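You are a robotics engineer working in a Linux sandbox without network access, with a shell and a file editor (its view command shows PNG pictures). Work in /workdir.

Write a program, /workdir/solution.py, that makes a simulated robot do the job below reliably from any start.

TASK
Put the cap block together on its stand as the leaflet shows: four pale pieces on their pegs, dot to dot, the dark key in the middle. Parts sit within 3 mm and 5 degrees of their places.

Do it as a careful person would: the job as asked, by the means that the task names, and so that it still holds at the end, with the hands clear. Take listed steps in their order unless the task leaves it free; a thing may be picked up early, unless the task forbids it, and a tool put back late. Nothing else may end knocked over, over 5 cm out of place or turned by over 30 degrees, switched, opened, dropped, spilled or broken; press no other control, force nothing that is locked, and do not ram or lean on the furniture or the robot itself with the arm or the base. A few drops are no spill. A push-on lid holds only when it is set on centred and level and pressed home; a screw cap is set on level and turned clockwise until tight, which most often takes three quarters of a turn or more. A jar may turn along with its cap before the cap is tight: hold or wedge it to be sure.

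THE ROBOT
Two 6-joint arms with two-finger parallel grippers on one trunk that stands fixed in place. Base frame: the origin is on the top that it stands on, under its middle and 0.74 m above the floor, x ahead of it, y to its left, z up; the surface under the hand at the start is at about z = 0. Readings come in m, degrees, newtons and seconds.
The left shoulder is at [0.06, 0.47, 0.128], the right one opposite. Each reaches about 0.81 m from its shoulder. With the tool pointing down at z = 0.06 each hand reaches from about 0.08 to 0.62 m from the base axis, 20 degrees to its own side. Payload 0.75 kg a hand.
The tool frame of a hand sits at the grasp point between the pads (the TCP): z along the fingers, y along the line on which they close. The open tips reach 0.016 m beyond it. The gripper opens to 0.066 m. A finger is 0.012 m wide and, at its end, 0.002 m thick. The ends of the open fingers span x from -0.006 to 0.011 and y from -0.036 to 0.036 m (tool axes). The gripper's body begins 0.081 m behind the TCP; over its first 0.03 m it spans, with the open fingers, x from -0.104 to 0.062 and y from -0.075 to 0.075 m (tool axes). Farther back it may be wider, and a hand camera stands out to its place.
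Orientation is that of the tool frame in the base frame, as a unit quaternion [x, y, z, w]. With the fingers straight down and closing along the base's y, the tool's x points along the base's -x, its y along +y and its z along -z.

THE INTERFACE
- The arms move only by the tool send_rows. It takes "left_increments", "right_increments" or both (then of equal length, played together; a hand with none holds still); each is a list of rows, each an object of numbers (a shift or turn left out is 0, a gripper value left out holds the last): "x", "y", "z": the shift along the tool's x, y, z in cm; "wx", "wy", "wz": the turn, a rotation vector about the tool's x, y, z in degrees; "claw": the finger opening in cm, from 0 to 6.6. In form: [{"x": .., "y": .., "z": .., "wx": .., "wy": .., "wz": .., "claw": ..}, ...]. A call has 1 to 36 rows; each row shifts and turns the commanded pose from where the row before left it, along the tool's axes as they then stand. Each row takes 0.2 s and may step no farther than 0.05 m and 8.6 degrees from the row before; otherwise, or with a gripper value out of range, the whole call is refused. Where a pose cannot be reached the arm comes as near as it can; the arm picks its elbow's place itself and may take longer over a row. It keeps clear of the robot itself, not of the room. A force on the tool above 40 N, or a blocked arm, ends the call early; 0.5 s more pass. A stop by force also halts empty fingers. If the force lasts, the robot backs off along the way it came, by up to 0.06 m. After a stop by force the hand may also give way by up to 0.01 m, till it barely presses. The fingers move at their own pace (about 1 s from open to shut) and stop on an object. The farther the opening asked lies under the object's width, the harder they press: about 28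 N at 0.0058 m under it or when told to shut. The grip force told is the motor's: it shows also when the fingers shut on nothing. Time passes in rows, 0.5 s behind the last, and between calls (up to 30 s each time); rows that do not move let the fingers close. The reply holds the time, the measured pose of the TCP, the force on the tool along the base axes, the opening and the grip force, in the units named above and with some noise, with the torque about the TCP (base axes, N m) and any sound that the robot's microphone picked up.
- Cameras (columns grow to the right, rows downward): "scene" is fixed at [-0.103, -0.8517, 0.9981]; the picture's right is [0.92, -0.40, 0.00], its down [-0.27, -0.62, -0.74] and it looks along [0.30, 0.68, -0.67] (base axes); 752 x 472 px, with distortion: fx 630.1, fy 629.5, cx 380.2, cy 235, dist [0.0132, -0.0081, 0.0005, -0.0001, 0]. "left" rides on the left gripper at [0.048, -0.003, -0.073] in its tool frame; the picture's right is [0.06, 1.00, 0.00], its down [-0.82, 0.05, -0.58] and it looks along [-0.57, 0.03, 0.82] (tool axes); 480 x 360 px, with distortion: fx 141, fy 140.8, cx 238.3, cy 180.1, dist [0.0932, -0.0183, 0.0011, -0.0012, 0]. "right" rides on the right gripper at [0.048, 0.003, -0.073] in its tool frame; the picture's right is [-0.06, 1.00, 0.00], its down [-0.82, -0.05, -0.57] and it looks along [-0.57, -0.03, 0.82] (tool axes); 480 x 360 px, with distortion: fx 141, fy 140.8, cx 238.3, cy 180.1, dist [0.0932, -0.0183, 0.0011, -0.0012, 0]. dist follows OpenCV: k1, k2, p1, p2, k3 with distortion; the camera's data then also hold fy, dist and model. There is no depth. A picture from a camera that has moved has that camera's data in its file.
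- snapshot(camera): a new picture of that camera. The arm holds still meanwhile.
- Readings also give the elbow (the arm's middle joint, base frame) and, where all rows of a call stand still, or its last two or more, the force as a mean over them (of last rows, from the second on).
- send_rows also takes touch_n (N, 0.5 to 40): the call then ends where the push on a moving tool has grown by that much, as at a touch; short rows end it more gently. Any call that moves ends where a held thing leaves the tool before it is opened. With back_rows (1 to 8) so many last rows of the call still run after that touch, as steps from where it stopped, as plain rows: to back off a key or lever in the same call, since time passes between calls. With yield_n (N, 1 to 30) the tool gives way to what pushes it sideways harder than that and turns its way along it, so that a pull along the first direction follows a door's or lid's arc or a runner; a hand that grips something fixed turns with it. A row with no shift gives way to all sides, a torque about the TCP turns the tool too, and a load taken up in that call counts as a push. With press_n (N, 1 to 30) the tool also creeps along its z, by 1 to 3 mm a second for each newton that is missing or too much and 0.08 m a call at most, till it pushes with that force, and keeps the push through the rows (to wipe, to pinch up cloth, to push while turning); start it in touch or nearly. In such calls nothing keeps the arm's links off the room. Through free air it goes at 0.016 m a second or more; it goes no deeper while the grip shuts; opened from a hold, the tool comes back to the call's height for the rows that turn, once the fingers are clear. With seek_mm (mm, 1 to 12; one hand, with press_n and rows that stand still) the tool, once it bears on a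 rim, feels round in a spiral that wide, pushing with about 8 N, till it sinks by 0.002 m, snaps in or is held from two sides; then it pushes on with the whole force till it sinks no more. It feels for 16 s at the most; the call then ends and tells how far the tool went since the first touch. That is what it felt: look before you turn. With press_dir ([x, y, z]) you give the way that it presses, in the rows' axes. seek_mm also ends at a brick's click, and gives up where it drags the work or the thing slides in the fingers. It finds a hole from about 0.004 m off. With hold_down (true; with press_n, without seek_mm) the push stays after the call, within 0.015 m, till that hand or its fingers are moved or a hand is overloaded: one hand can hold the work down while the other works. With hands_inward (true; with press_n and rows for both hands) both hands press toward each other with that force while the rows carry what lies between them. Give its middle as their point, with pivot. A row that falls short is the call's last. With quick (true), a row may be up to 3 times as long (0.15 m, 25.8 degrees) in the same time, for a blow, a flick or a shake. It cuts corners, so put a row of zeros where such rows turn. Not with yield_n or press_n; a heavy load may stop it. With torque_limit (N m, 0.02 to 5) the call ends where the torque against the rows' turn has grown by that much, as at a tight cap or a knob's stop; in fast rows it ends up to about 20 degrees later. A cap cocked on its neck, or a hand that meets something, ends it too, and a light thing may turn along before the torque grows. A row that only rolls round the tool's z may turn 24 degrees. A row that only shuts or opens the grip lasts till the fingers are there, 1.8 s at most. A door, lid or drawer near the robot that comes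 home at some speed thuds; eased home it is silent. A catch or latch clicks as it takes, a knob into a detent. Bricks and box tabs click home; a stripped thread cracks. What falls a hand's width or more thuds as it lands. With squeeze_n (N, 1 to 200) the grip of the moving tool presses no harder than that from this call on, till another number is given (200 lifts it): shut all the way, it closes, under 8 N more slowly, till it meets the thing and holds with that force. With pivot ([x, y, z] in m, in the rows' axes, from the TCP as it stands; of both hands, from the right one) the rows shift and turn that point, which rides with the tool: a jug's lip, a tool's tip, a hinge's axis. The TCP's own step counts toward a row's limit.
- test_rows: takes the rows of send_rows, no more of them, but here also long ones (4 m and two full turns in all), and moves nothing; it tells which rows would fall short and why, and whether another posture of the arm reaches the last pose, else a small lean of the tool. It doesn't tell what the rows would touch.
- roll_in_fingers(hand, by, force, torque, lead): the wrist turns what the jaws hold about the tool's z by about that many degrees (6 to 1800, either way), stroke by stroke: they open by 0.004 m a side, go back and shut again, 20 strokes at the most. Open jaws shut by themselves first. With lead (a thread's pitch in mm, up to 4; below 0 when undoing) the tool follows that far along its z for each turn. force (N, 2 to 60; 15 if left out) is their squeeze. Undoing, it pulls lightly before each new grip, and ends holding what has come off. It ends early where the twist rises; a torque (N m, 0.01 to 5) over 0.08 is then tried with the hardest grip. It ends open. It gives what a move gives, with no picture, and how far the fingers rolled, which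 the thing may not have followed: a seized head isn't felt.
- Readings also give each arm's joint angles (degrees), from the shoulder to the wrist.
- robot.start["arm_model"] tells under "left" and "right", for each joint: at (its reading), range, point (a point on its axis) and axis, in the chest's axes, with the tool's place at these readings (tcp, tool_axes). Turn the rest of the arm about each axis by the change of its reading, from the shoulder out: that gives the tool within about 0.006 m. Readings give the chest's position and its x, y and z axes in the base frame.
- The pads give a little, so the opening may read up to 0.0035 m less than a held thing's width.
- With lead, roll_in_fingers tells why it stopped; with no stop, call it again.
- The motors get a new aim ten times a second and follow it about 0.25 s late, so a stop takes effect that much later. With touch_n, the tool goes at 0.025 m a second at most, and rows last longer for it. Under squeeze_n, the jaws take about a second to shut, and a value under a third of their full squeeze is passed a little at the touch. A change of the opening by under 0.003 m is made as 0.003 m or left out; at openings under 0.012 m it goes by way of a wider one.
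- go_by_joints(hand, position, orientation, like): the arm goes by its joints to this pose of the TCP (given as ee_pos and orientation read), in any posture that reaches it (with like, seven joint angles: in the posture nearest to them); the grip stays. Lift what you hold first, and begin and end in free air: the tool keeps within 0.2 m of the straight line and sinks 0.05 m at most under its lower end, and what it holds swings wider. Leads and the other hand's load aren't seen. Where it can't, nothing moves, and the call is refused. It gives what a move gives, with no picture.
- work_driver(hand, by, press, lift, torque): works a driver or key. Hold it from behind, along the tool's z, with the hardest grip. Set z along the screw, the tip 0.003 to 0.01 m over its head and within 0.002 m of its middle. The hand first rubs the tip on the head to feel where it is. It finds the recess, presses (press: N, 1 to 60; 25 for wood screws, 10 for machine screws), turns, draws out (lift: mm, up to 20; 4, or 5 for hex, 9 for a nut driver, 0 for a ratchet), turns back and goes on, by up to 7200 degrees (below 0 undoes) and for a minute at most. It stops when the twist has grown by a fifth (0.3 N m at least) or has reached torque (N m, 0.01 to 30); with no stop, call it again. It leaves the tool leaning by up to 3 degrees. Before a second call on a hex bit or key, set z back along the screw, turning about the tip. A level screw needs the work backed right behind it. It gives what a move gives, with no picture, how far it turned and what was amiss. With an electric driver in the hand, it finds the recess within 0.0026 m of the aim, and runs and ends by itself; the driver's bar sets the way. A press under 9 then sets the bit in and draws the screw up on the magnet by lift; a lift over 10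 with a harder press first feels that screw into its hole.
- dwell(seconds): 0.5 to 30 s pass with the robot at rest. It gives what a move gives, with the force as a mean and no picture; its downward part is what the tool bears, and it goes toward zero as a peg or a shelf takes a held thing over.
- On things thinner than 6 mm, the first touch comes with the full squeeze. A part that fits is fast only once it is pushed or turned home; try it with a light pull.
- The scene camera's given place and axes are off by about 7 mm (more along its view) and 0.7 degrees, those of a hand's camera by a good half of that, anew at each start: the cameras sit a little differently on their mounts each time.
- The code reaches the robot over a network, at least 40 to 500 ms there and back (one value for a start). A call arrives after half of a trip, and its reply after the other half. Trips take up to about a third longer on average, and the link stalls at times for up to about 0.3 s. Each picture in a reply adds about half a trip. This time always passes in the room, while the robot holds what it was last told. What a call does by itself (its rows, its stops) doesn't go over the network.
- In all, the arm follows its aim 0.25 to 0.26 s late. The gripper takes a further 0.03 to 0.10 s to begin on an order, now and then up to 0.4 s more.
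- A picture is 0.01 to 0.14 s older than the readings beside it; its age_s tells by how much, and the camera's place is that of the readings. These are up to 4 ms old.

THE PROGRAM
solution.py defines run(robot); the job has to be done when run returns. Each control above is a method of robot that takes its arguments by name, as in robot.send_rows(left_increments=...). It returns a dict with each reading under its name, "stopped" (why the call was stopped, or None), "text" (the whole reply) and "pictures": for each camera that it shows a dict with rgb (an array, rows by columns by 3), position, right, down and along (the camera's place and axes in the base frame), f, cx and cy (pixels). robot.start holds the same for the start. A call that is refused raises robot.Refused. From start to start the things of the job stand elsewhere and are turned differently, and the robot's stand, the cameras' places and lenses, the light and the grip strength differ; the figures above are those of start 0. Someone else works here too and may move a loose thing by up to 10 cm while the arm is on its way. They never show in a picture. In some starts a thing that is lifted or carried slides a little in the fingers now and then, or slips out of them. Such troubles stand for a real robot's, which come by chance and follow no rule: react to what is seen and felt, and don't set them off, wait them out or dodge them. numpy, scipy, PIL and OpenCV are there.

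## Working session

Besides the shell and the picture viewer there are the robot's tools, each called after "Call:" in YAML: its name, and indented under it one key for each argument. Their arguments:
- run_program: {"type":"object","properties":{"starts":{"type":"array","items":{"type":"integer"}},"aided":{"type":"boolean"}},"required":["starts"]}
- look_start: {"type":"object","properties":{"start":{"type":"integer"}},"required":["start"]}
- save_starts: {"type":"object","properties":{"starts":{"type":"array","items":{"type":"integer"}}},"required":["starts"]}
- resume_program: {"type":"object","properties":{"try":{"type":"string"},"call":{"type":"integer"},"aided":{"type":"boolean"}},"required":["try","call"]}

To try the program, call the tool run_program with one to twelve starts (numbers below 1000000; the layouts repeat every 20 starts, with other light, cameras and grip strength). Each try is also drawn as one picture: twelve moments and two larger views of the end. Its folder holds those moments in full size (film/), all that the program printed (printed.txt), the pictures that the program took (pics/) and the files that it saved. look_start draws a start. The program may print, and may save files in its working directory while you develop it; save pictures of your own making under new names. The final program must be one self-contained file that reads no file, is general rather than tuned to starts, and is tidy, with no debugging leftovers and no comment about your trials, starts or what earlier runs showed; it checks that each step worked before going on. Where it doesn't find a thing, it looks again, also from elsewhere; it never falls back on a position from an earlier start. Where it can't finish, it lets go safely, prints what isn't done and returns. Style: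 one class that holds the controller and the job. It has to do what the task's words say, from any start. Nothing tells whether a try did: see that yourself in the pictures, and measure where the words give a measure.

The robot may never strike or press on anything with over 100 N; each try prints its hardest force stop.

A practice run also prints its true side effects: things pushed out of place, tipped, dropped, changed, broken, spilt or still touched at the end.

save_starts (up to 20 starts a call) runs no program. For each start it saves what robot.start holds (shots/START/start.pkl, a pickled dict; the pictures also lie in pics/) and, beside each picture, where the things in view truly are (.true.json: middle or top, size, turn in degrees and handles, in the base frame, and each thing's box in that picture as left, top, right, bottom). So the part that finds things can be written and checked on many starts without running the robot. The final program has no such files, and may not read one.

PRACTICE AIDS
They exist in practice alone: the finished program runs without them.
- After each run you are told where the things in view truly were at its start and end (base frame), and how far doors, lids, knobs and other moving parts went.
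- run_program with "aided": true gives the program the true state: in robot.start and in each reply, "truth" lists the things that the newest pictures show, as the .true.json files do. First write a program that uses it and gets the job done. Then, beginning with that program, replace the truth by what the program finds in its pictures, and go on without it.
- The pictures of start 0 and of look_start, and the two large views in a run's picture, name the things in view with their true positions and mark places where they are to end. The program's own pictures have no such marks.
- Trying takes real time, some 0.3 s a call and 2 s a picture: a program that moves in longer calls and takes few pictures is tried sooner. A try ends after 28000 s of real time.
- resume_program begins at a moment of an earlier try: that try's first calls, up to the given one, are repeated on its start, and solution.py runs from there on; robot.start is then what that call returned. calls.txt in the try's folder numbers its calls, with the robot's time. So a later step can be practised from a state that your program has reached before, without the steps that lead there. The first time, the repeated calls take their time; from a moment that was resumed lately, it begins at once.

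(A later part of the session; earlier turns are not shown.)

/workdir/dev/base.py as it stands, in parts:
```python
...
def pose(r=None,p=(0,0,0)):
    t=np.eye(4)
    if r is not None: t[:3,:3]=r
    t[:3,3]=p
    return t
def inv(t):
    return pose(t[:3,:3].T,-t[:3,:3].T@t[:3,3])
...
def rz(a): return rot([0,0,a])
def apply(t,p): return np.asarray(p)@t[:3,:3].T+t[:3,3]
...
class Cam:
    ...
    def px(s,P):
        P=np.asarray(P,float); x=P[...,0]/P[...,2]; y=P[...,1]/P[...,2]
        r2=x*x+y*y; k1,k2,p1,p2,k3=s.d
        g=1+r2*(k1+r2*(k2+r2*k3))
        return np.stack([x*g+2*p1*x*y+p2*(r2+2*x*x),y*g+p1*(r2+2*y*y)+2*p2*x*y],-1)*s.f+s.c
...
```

Call:
run_program:
  starts: [1,8]
  aided: true

```text
start 1: the program ran to its end; ended at 152 s after 152 calls; force stops 0; side effects: none; picture: runs/004_start1/film.png
truly, at the start (base frame, m): brow piece middle [0.398, 0.182, 0.044], turned -51.0 degrees; nape piece middle [0.293, -0.318, 0.043], turned -18.0 degrees; side piece middle [0.426, -0.201, 0.043], turned 163.0 degrees; side piece middle [0.286, 0.403, 0.043], turned -150.0 degrees; block key middle [0.539, -0.002, 0.044], turned 10.0 degrees; cap block leaflet middle [0.692, 0.081, 0.133], turned -91.0 degrees
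truly, at the end (base frame, m): brow piece middle [0.398, 0.182, 0.044], turned -51.0 degrees; nape piece middle [0.293, -0.318, 0.043], turned -18.0 degrees; side piece middle [0.426, -0.201, 0.043], turned 163.0 degrees; side piece middle [0.286, 0.403, 0.043], turned -150.0 degrees; block key middle [0.539, -0.002, 0.044], turned 10.0 degrees
1 stand left None
2 stand left None
3 stand left None
4 stand left None
5 stand left None
6 stand left None
7 stand left None
8 stand left None
9 stand left None
10 brow piece left None
11 brow piece left None
12 brow piece left None
13 brow piece left None
14 brow piece left None
15 brow piece left None
16 brow piece left None
17 side piece left None
18 side piece left None
19 side piece left None
20 side piece left None
21 side piece left None
22 side piece left None
23 side piece left None
24 stand right None
25 stand right None
26 stand right None
27 stand right None
28 stand right None
29 stand right None
30 stand right None
31 stand right None
32 stand right None
33 nape piece right None
34 nape piece right None
35 nape piece right None
36 nape piece right None
37 nape piece right None
38 nape piece right None
39 nape piece right None
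40 side piece right None
41 side piece right None
42 side piece right None
43 side piece right None
44 side piece right None
45 side piece right None
46 side piece right None
47 block key right None
48 block key right None
49 block key right None

start 8: the program ran to its end; ended at 157 s after 164 calls; force stops 0; side effects: none; picture: runs/004_start8/film.png
truly, at the start (base frame, m): brow piece middle [0.319, 0.146, 0.044], turned -34.0 degrees; nape piece middle [0.376, -0.356, 0.043], turned -49.0 degrees; side piece middle [0.272, -0.235, 0.043], turned 99.0 degrees; side piece middle [0.271, 0.282, 0.043], turned 120.0 degrees; block key middle [0.4, 0.038, 0.044], turned 164.0 degrees; cap block leaflet middle [0.633, -0.068, 0.133], turned -94.0 degrees
truly, at the end (base frame, m): brow piece middle [0.319, 0.146, 0.044], turned -34.0 degrees; nape piece middle [0.376, -0.356, 0.043], turned -49.0 degrees; side piece middle [0.272, -0.235, 0.043], turned 99.0 degrees; side piece middle [0.271, 0.282, 0.043], turned 120.0 degrees; block key middle [0.4, 0.038, 0.044], turned 164.0 degrees
1 stand left None
2 stand left None
3 stand left None
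4 stand left None
5 stand left None
6 stand left None
7 stand left None
8 stand left None
9 stand left None
10 brow piece left None
11 brow piece left None
12 brow piece left None
13 brow piece left None
14 brow piece left None
15 brow piece left None
16 brow piece left None
17 side piece left None
18 side piece left None
19 side piece left None
20 side piece left None
21 side piece left None
22 side piece left None
23 side piece left None
24 block key left None
25 block key left None
26 block key left None
27 block key left None
28 block key left None
29 block key left None
30 block key left None
31 stand right None
32 stand right None
33 stand right None
34 stand right None
35 stand right None
36 stand right None
37 stand right None
38 stand right None
39 stand right None
40 nape piece right None
41 nape piece right None
42 nape piece right None
43 nape piece right None
44 nape piece right None
45 nape piece right None
46 nape piece right None
47 side piece right None
48 side piece right None
49 side piece right None
50 side piece right None
51 side piece right None
52 side piece right None
53 side piece right None
```

```bash
cd /workdir; cat > dev/mont.py <<'E'
import cv2,numpy as np
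def mont(ims,path,cols=4,labels=None,scale=1):
    ims=[cv2.resize(i,None,fx=scale,fy=scale,interpolation=cv2.INTER_AREA if scale<1 else cv2.INTER_CUBIC) if scale!=1 else i for i in ims]
    h=max(i.shape[0] for i in ims); w=max(i.shape[1] for i in ims)
    W=np.zeros((h*((len(ims)+cols-1)//cols),w*cols,3),np.uint8)
    for k,i in enumerate(ims):
        if i.ndim==2: i=np.dstack([i]*3)
        y,x=(k//cols)*h,(k%cols)*w
        W[y:y+i.shape[0],x:x+i.shape[1]]=i
        if labels: cv2.putText(W,str(labels[k]),(x+4,y+18),0,0.6,(255,255,0),2)
    cv2.imwrite(path,W[...,::-1])
E
cd dev; python3 -c "
from mont import *; import pickle
L=pickle.load(open('../runs/004_start8/log.pkl','rb'))['log']
idx=[1,3,5,8,10,12,14,16,18,20,22,25,27,41,44,49]
mont([L[i]['pic']['rgb'] for i in idx],'../v/a.png',4,idx)"
```

```text
(no output)
```

View /workdir/v/a.png

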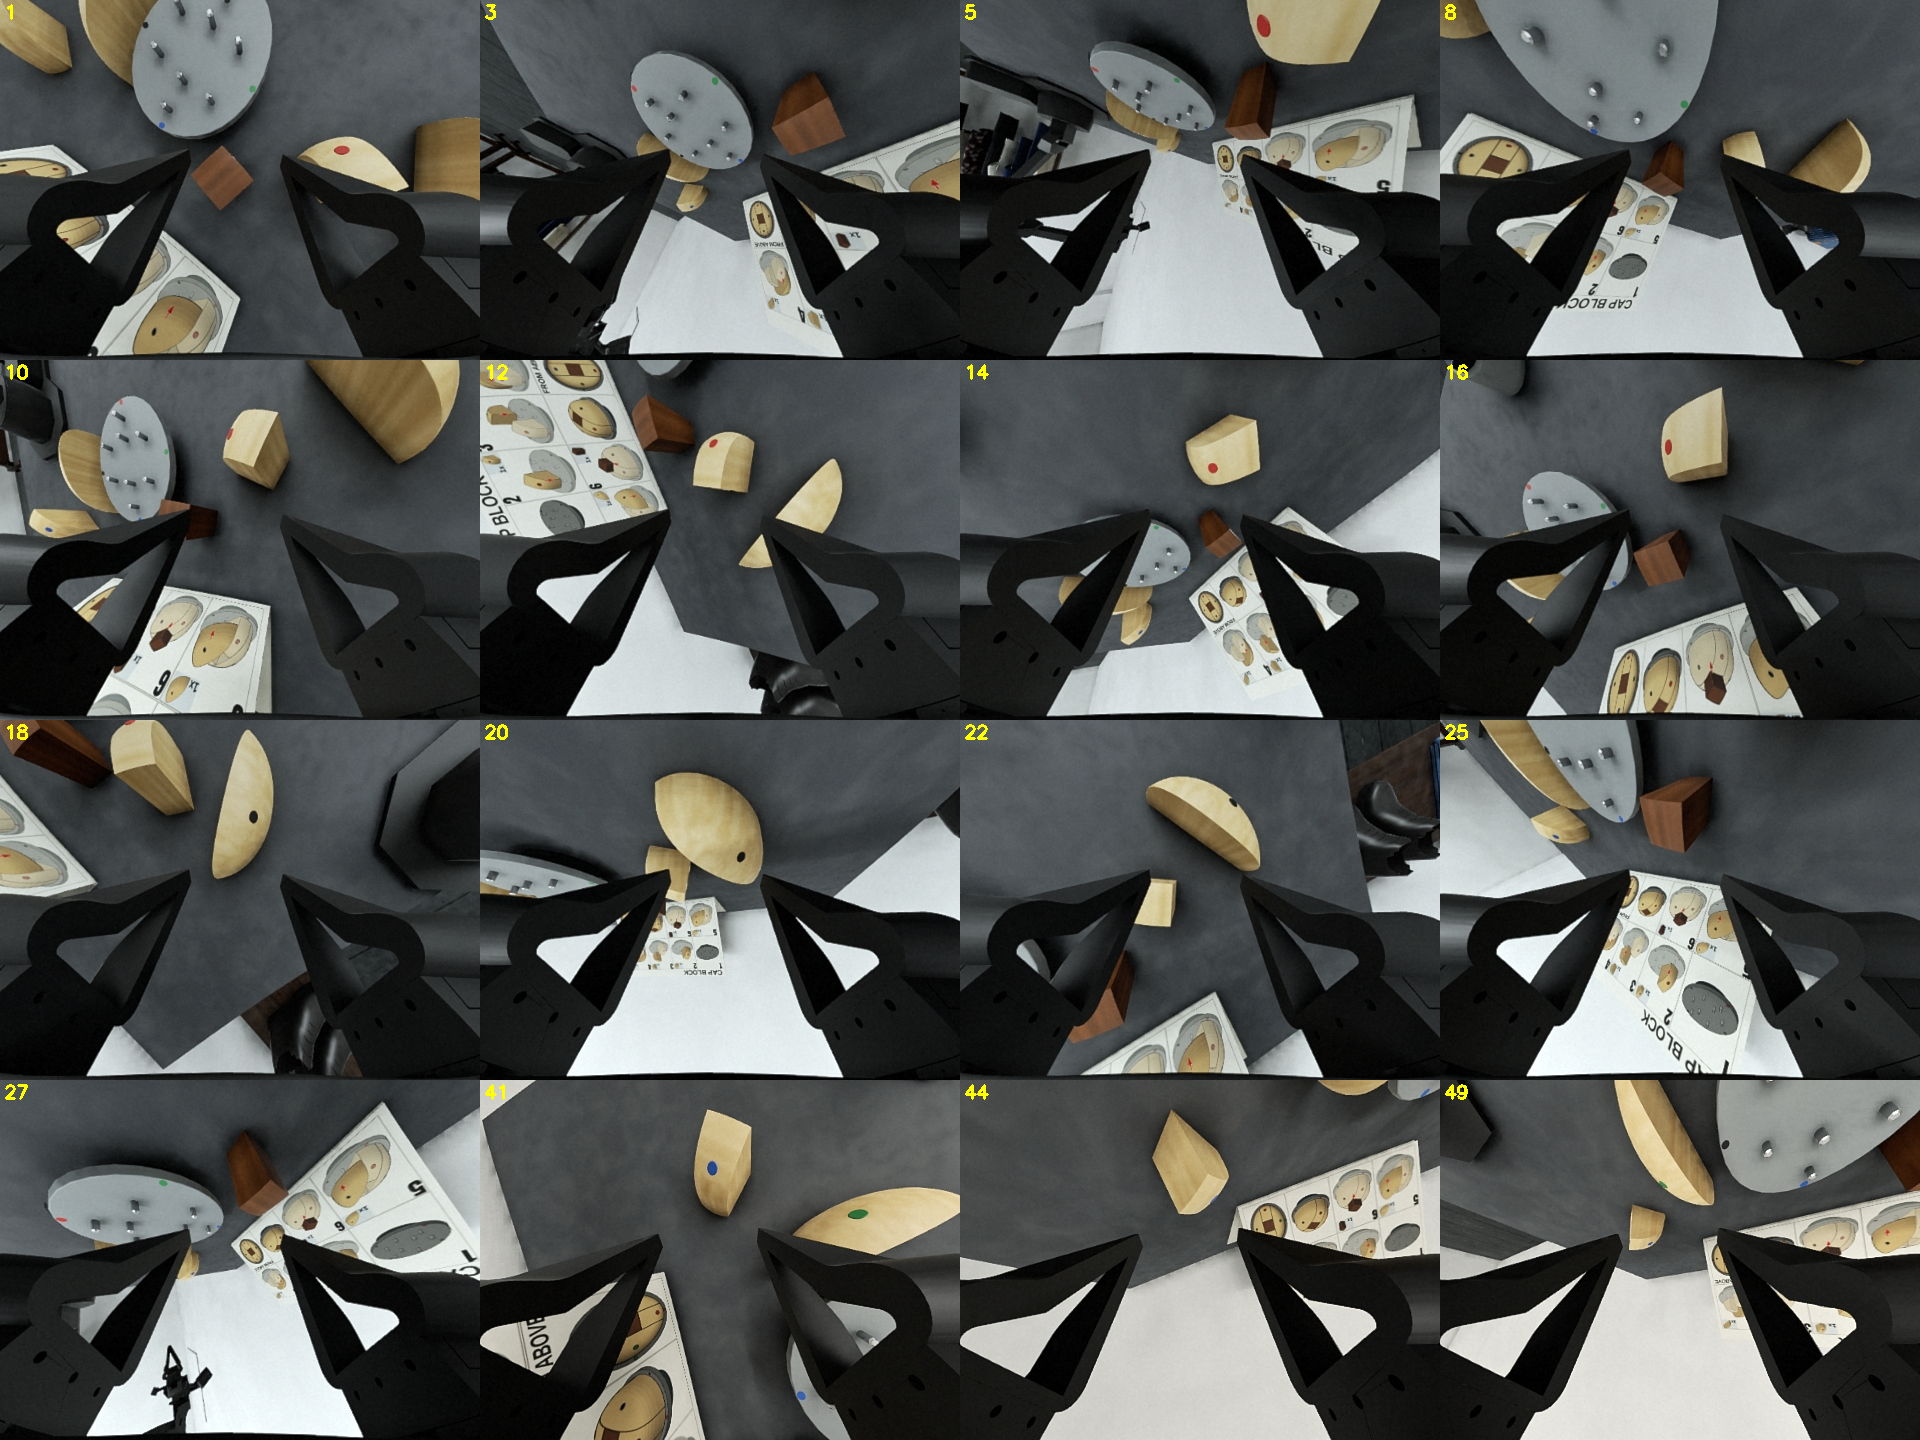

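```bash
cd /workdir/dev; python3 -c "
from mont import *; import pickle
L=pickle.load(open('../runs/004_start8/log.pkl','rb'))['log']
M=pickle.load(open('../runs/004_start1/log.pkl','rb'))['log']
a=L[8]['pic']['rgb'][0:150,60:300]; b=L[27]['pic']['rgb'][40:190,40:280]; c=L[16]['pic']['rgb'][10:160,120:360]; d=L[20]['pic']['rgb'][30:180,100:340]
mont([a,b,c,d],'../v/a.png',2,scale=4)
print(L[16]['pic']['rgb'][80,280:296].T); print(L[16]['pic']['rgb'][20:40,278].T)
"
```

```text
[[197 132 113 115 109 113 107  82  30  25  29  30  30  33  37  41]
 [184 118  97  98  95 100  95  73  26  26  32  31  32  35  40  44]
 [147  84  66  70  68  74  72  58  20  24  31  32  33  38  43  46]]
[[ 54  54  55  56  52  54  51  61 137 202 198 194 195 196 197 196 197 195
  195 194]
 [ 56  58  58  60  55  56  55  62 134 196 190 187 188 190 192 189 191 188
  188 186]
 [ 58  58  59  59  56  57  51  53 115 169 161 158 159 160 162 158 159 158
  157 156]]
```

View /workdir/v/a.png

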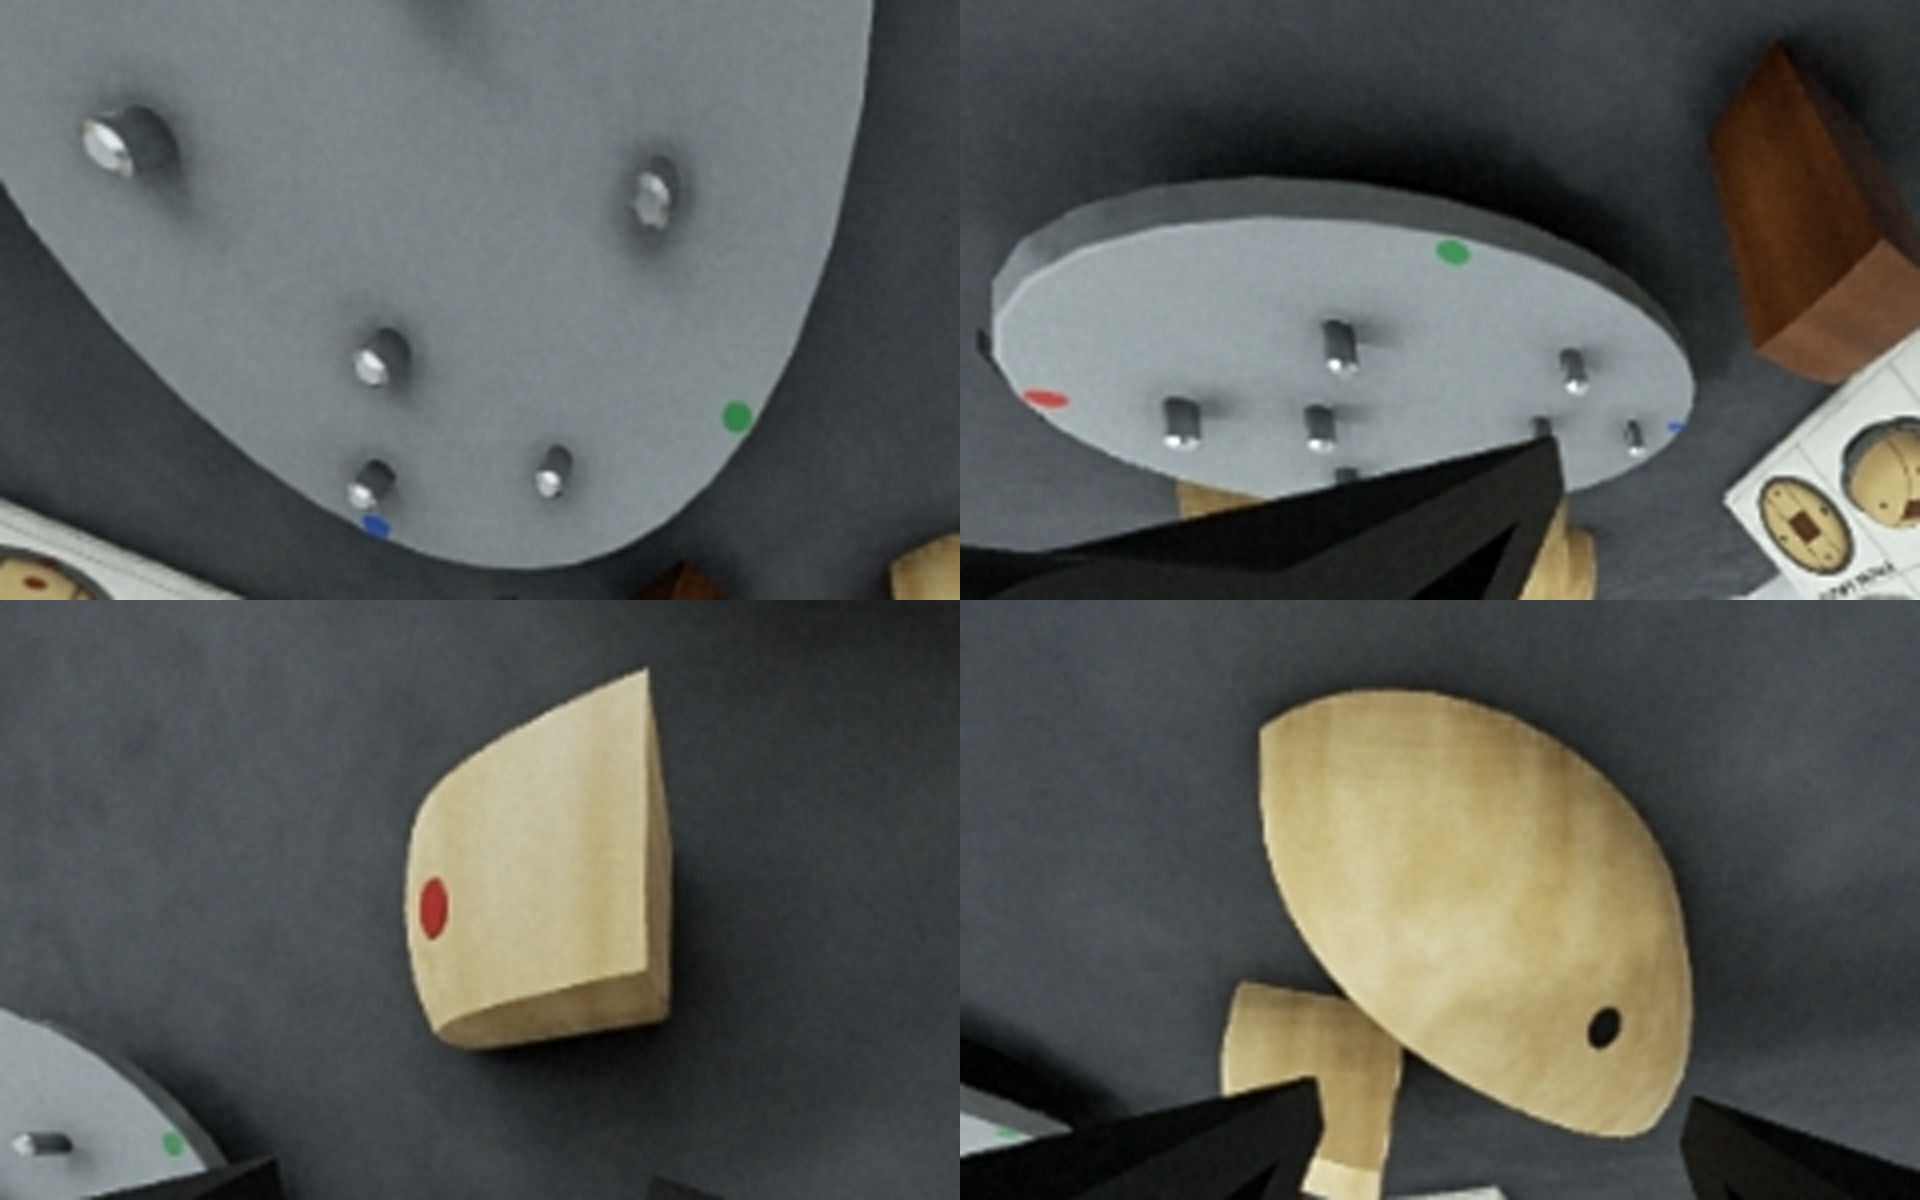

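```bash
cd /workdir/dev; cat > ba.py <<'E'
from base import *
from mont import mont
import pickle
from scipy.spatial import ConvexHull
from scipy.optimize import least_squares
from scipy.ndimage import map_coordinates
# block frame: x toward nape, y toward green side, z up
P0=dict(af=0.097,ab=0.097,b=0.079,H=0.089,n=2.0,mf=2.5,mb=2.2,kf=2.5,kb=2.2,ms=2.5,w=0.0245,ws=0.025,g0=0.018,g1=0.026,kw=0.0245,k0=0.018,k1=0.026,kh=0.088,kw0=0.0245,
 sa=0.11,sb=0.092,sz=0.05,x0=0.0)
def half_len(p,y,z,front):
    a,m,k=(p['af'],p['mf'],p['kf']) if front else (p['ab'],p['mb'],p['kb'])
    n=p['n']; u=np.clip(z/p['H'],0,1)
    wy=p['b']*(1-u**p['ms'])**(1/p.get('ks',p['ms']))
    return a*(1-u**m)**(1/k)*np.clip(1-(np.abs(y)/np.maximum(wy,1e-9))**n,0,1)**(1/n)
def ring(p,z,t):
    u=np.clip(z/p['H'],0,1); n=p['n']
    c,s=np.cos(t),np.sin(t)
    ax=np.where(c<0,p['af']*(1-u**p['mf'])**(1/p['kf']),p['ab']*(1-u**p['mb'])**(1/p['kb']))
    wy=p['b']*(1-u**p['ms'])**(1/p.get('ks',p['ms']))
    return ax*np.sign(c)*np.abs(c)**(2/n)+p['x0']*u**2, wy*np.sign(s)*np.abs(s)**(2/n)
def bisect(f,lo,hi):
    lo=np.array(lo,float);hi=np.array(hi,float)
    for _ in range(40):
        m=(lo+hi)/2; g=f(m)>0; lo=np.where(g,m,lo); hi=np.where(g,hi,m)
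    return (lo+hi)/2
def shapes(p):
    S={}
    lv=np.sin(np.linspace(0,np.pi/2,22))
    for name,front in(('brow',True),('nape',False)):
        ys=np.linspace(-p['w'],p['w'],9); sg=-1 if front else 1
        gap=lambda z:p['g0']+(p['g1']-p['g0'])*z/0.088
        sh=lambda z:sg*p['x0']*(z/p['H'])**2
        zt=bisect(lambda z:half_len(p,ys,z,front)+sh(z)-gap(z),0*ys,0*ys+p['H'])
        Z=lv[:,None]*zt; Y=ys+0*Z; X=half_len(p,Y,Z,front)+sh(Z)
        V=np.c_[sg*X.ravel(),Y.ravel(),Z.ravel()]
        S[name]=np.r_[V,[[sg*p['g0'],p['w'],0],[sg*p['g0'],-p['w'],0]]]
    zt=bisect(lambda z:ring(p,z,np.pi/2)[1]-p['ws'],0,p['H'])
    Z=lv[:,None]*zt*np.ones(33); wy=ring(p,Z,np.pi/2)[1]
    t0=np.arcsin(np.clip(p['ws']/wy,0,1)**(p['n']/2)); t=np.pi/2+np.linspace(-1,1,33)*(np.pi/2-t0)
    X,Y=ring(p,Z,t); S['green']=np.c_[X.ravel(),Y.ravel(),Z.ravel()]; S['black']=S['green']*[1,-1,1]
    S['key']=np.array([[sx*k,sy*w,z] for sx in(-1,1) for sy in(-1,1) for k,z,w in((p['k0'],0,p['kw0']),(p['k1'],p['kh'],p['kw']))])
    t=np.arange(p.get('N',32))*2*np.pi/p.get('N',32)
    S['stand']=np.c_[p['sa']*np.cos(t),p['sb']*np.sin(t),0*t]
    return S
def classes(rgb):
    f=cv2.GaussianBlur(rgb.astype(np.float32),(0,0),0.7)+4
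    s=f.sum(2); ch=f/s[...,None]
    ok=(s>90)&(s<700)
    med=np.median(ch[ok],0); f=f/(3*med)
    r,g,b=f[...,0],f[...,1],f[...,2]
    warm=(r-b)/(r+b); hue=(g-b)/np.maximum(r-b,1)
    pale=(warm>0.07)&(hue>0.5)&(hue<1.05)&(r>45)
    dark=(warm>0.14)&(hue<=0.5)&(hue>0.05)&(r>20)
    return pale,dark,f
def hull_px(c,V):
    V=V[V[:,2]>0.01]
    if len(V)<3: return None
    n=V[:,:2]/V[:,2:]; h=n[cv2.convexHull(n.astype(np.float32),returnPoints=False)[:,0]]
    out=[]
    for a,b in zip(h,np.roll(h,-1,0)):
        k=int(min(40,np.linalg.norm(b-a)*c.f[0]/6))+1; out.append(a+(b-a)*np.arange(k)[:,None]/k)
    n=np.concatenate(out); r=np.linalg.norm(n,axis=1,keepdims=True); n=n*np.minimum(1,(2.05 if c.f[0]<200 else 1.3)/r)
    return c.px(np.c_[n,np.ones(len(n))])
def load(path):
    D=pickle.load(open(path,'rb')); objs={}; k=0
    S=shapes(P0)
    for t in D['truth']:
        nm=t['name'].split()[0]
        if nm=='cap': continue
        if nm=='side': nm=['green','black'][k]; k+=1
        if nm=='block': nm='key'
        objs[nm]=(np.array(t['centre']),np.radians(t['yaw']+90))
    return D['log'],objs
def objpose(S,nm,c,yaw):
    V=S[nm]; mid=(V.min(0)+V.max(0))/2; mid[2]=0
    return pose(rz(yaw),np.r_[c[:2],0]-rz(yaw)@mid)
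def draw(c,T,S,poses,scale=2):
    im=cv2.resize(c.rgb,None,fx=scale,fy=scale,interpolation=cv2.INTER_CUBIC)
    for nm,W in poses.items():
        h=hull_px(c,apply(inv(T)@W,S[nm]))
        if h is not None: cv2.polylines(im,[np.int32(((h+0.5)*scale-0.5)*16)],True,(255,0,255),1,cv2.LINE_AA,4)
    return im
if __name__=='__main__':
    L,objs=load('../runs/004_start8/log.pkl'); S=shapes(P0)
    for k,V in S.items(): print(k,V.min(0),V.max(0))
    poses={k:objpose(S,k,*v) for k,v in objs.items()}
    poses['stand']=pose(None,[0.29,-0.06,0.05])
    ims=[]
    for i in [0,1,10,18]:
        c=Cam(L[i]['pic']); ims.append(draw(c,c.T,S,poses,2 if i else 1))
    mont(ims,'../v/a.png',2)
E
python3 ba.py
```

```text
brow [-0.097  -0.0245  0.    ] [-0.018   0.0245  0.0877]
nape [ 0.018  -0.0245  0.    ] [0.097  0.0245 0.0868]
green [-0.092  0.025  0.   ] [0.092 0.079 0.087]
black [-0.092 -0.079  0.   ] [ 0.092 -0.025  0.087]
key [-0.026  -0.0245  0.    ] [0.026  0.0245 0.088 ]
stand [-0.11  -0.092  0.   ] [0.11  0.092 0.   ]
```

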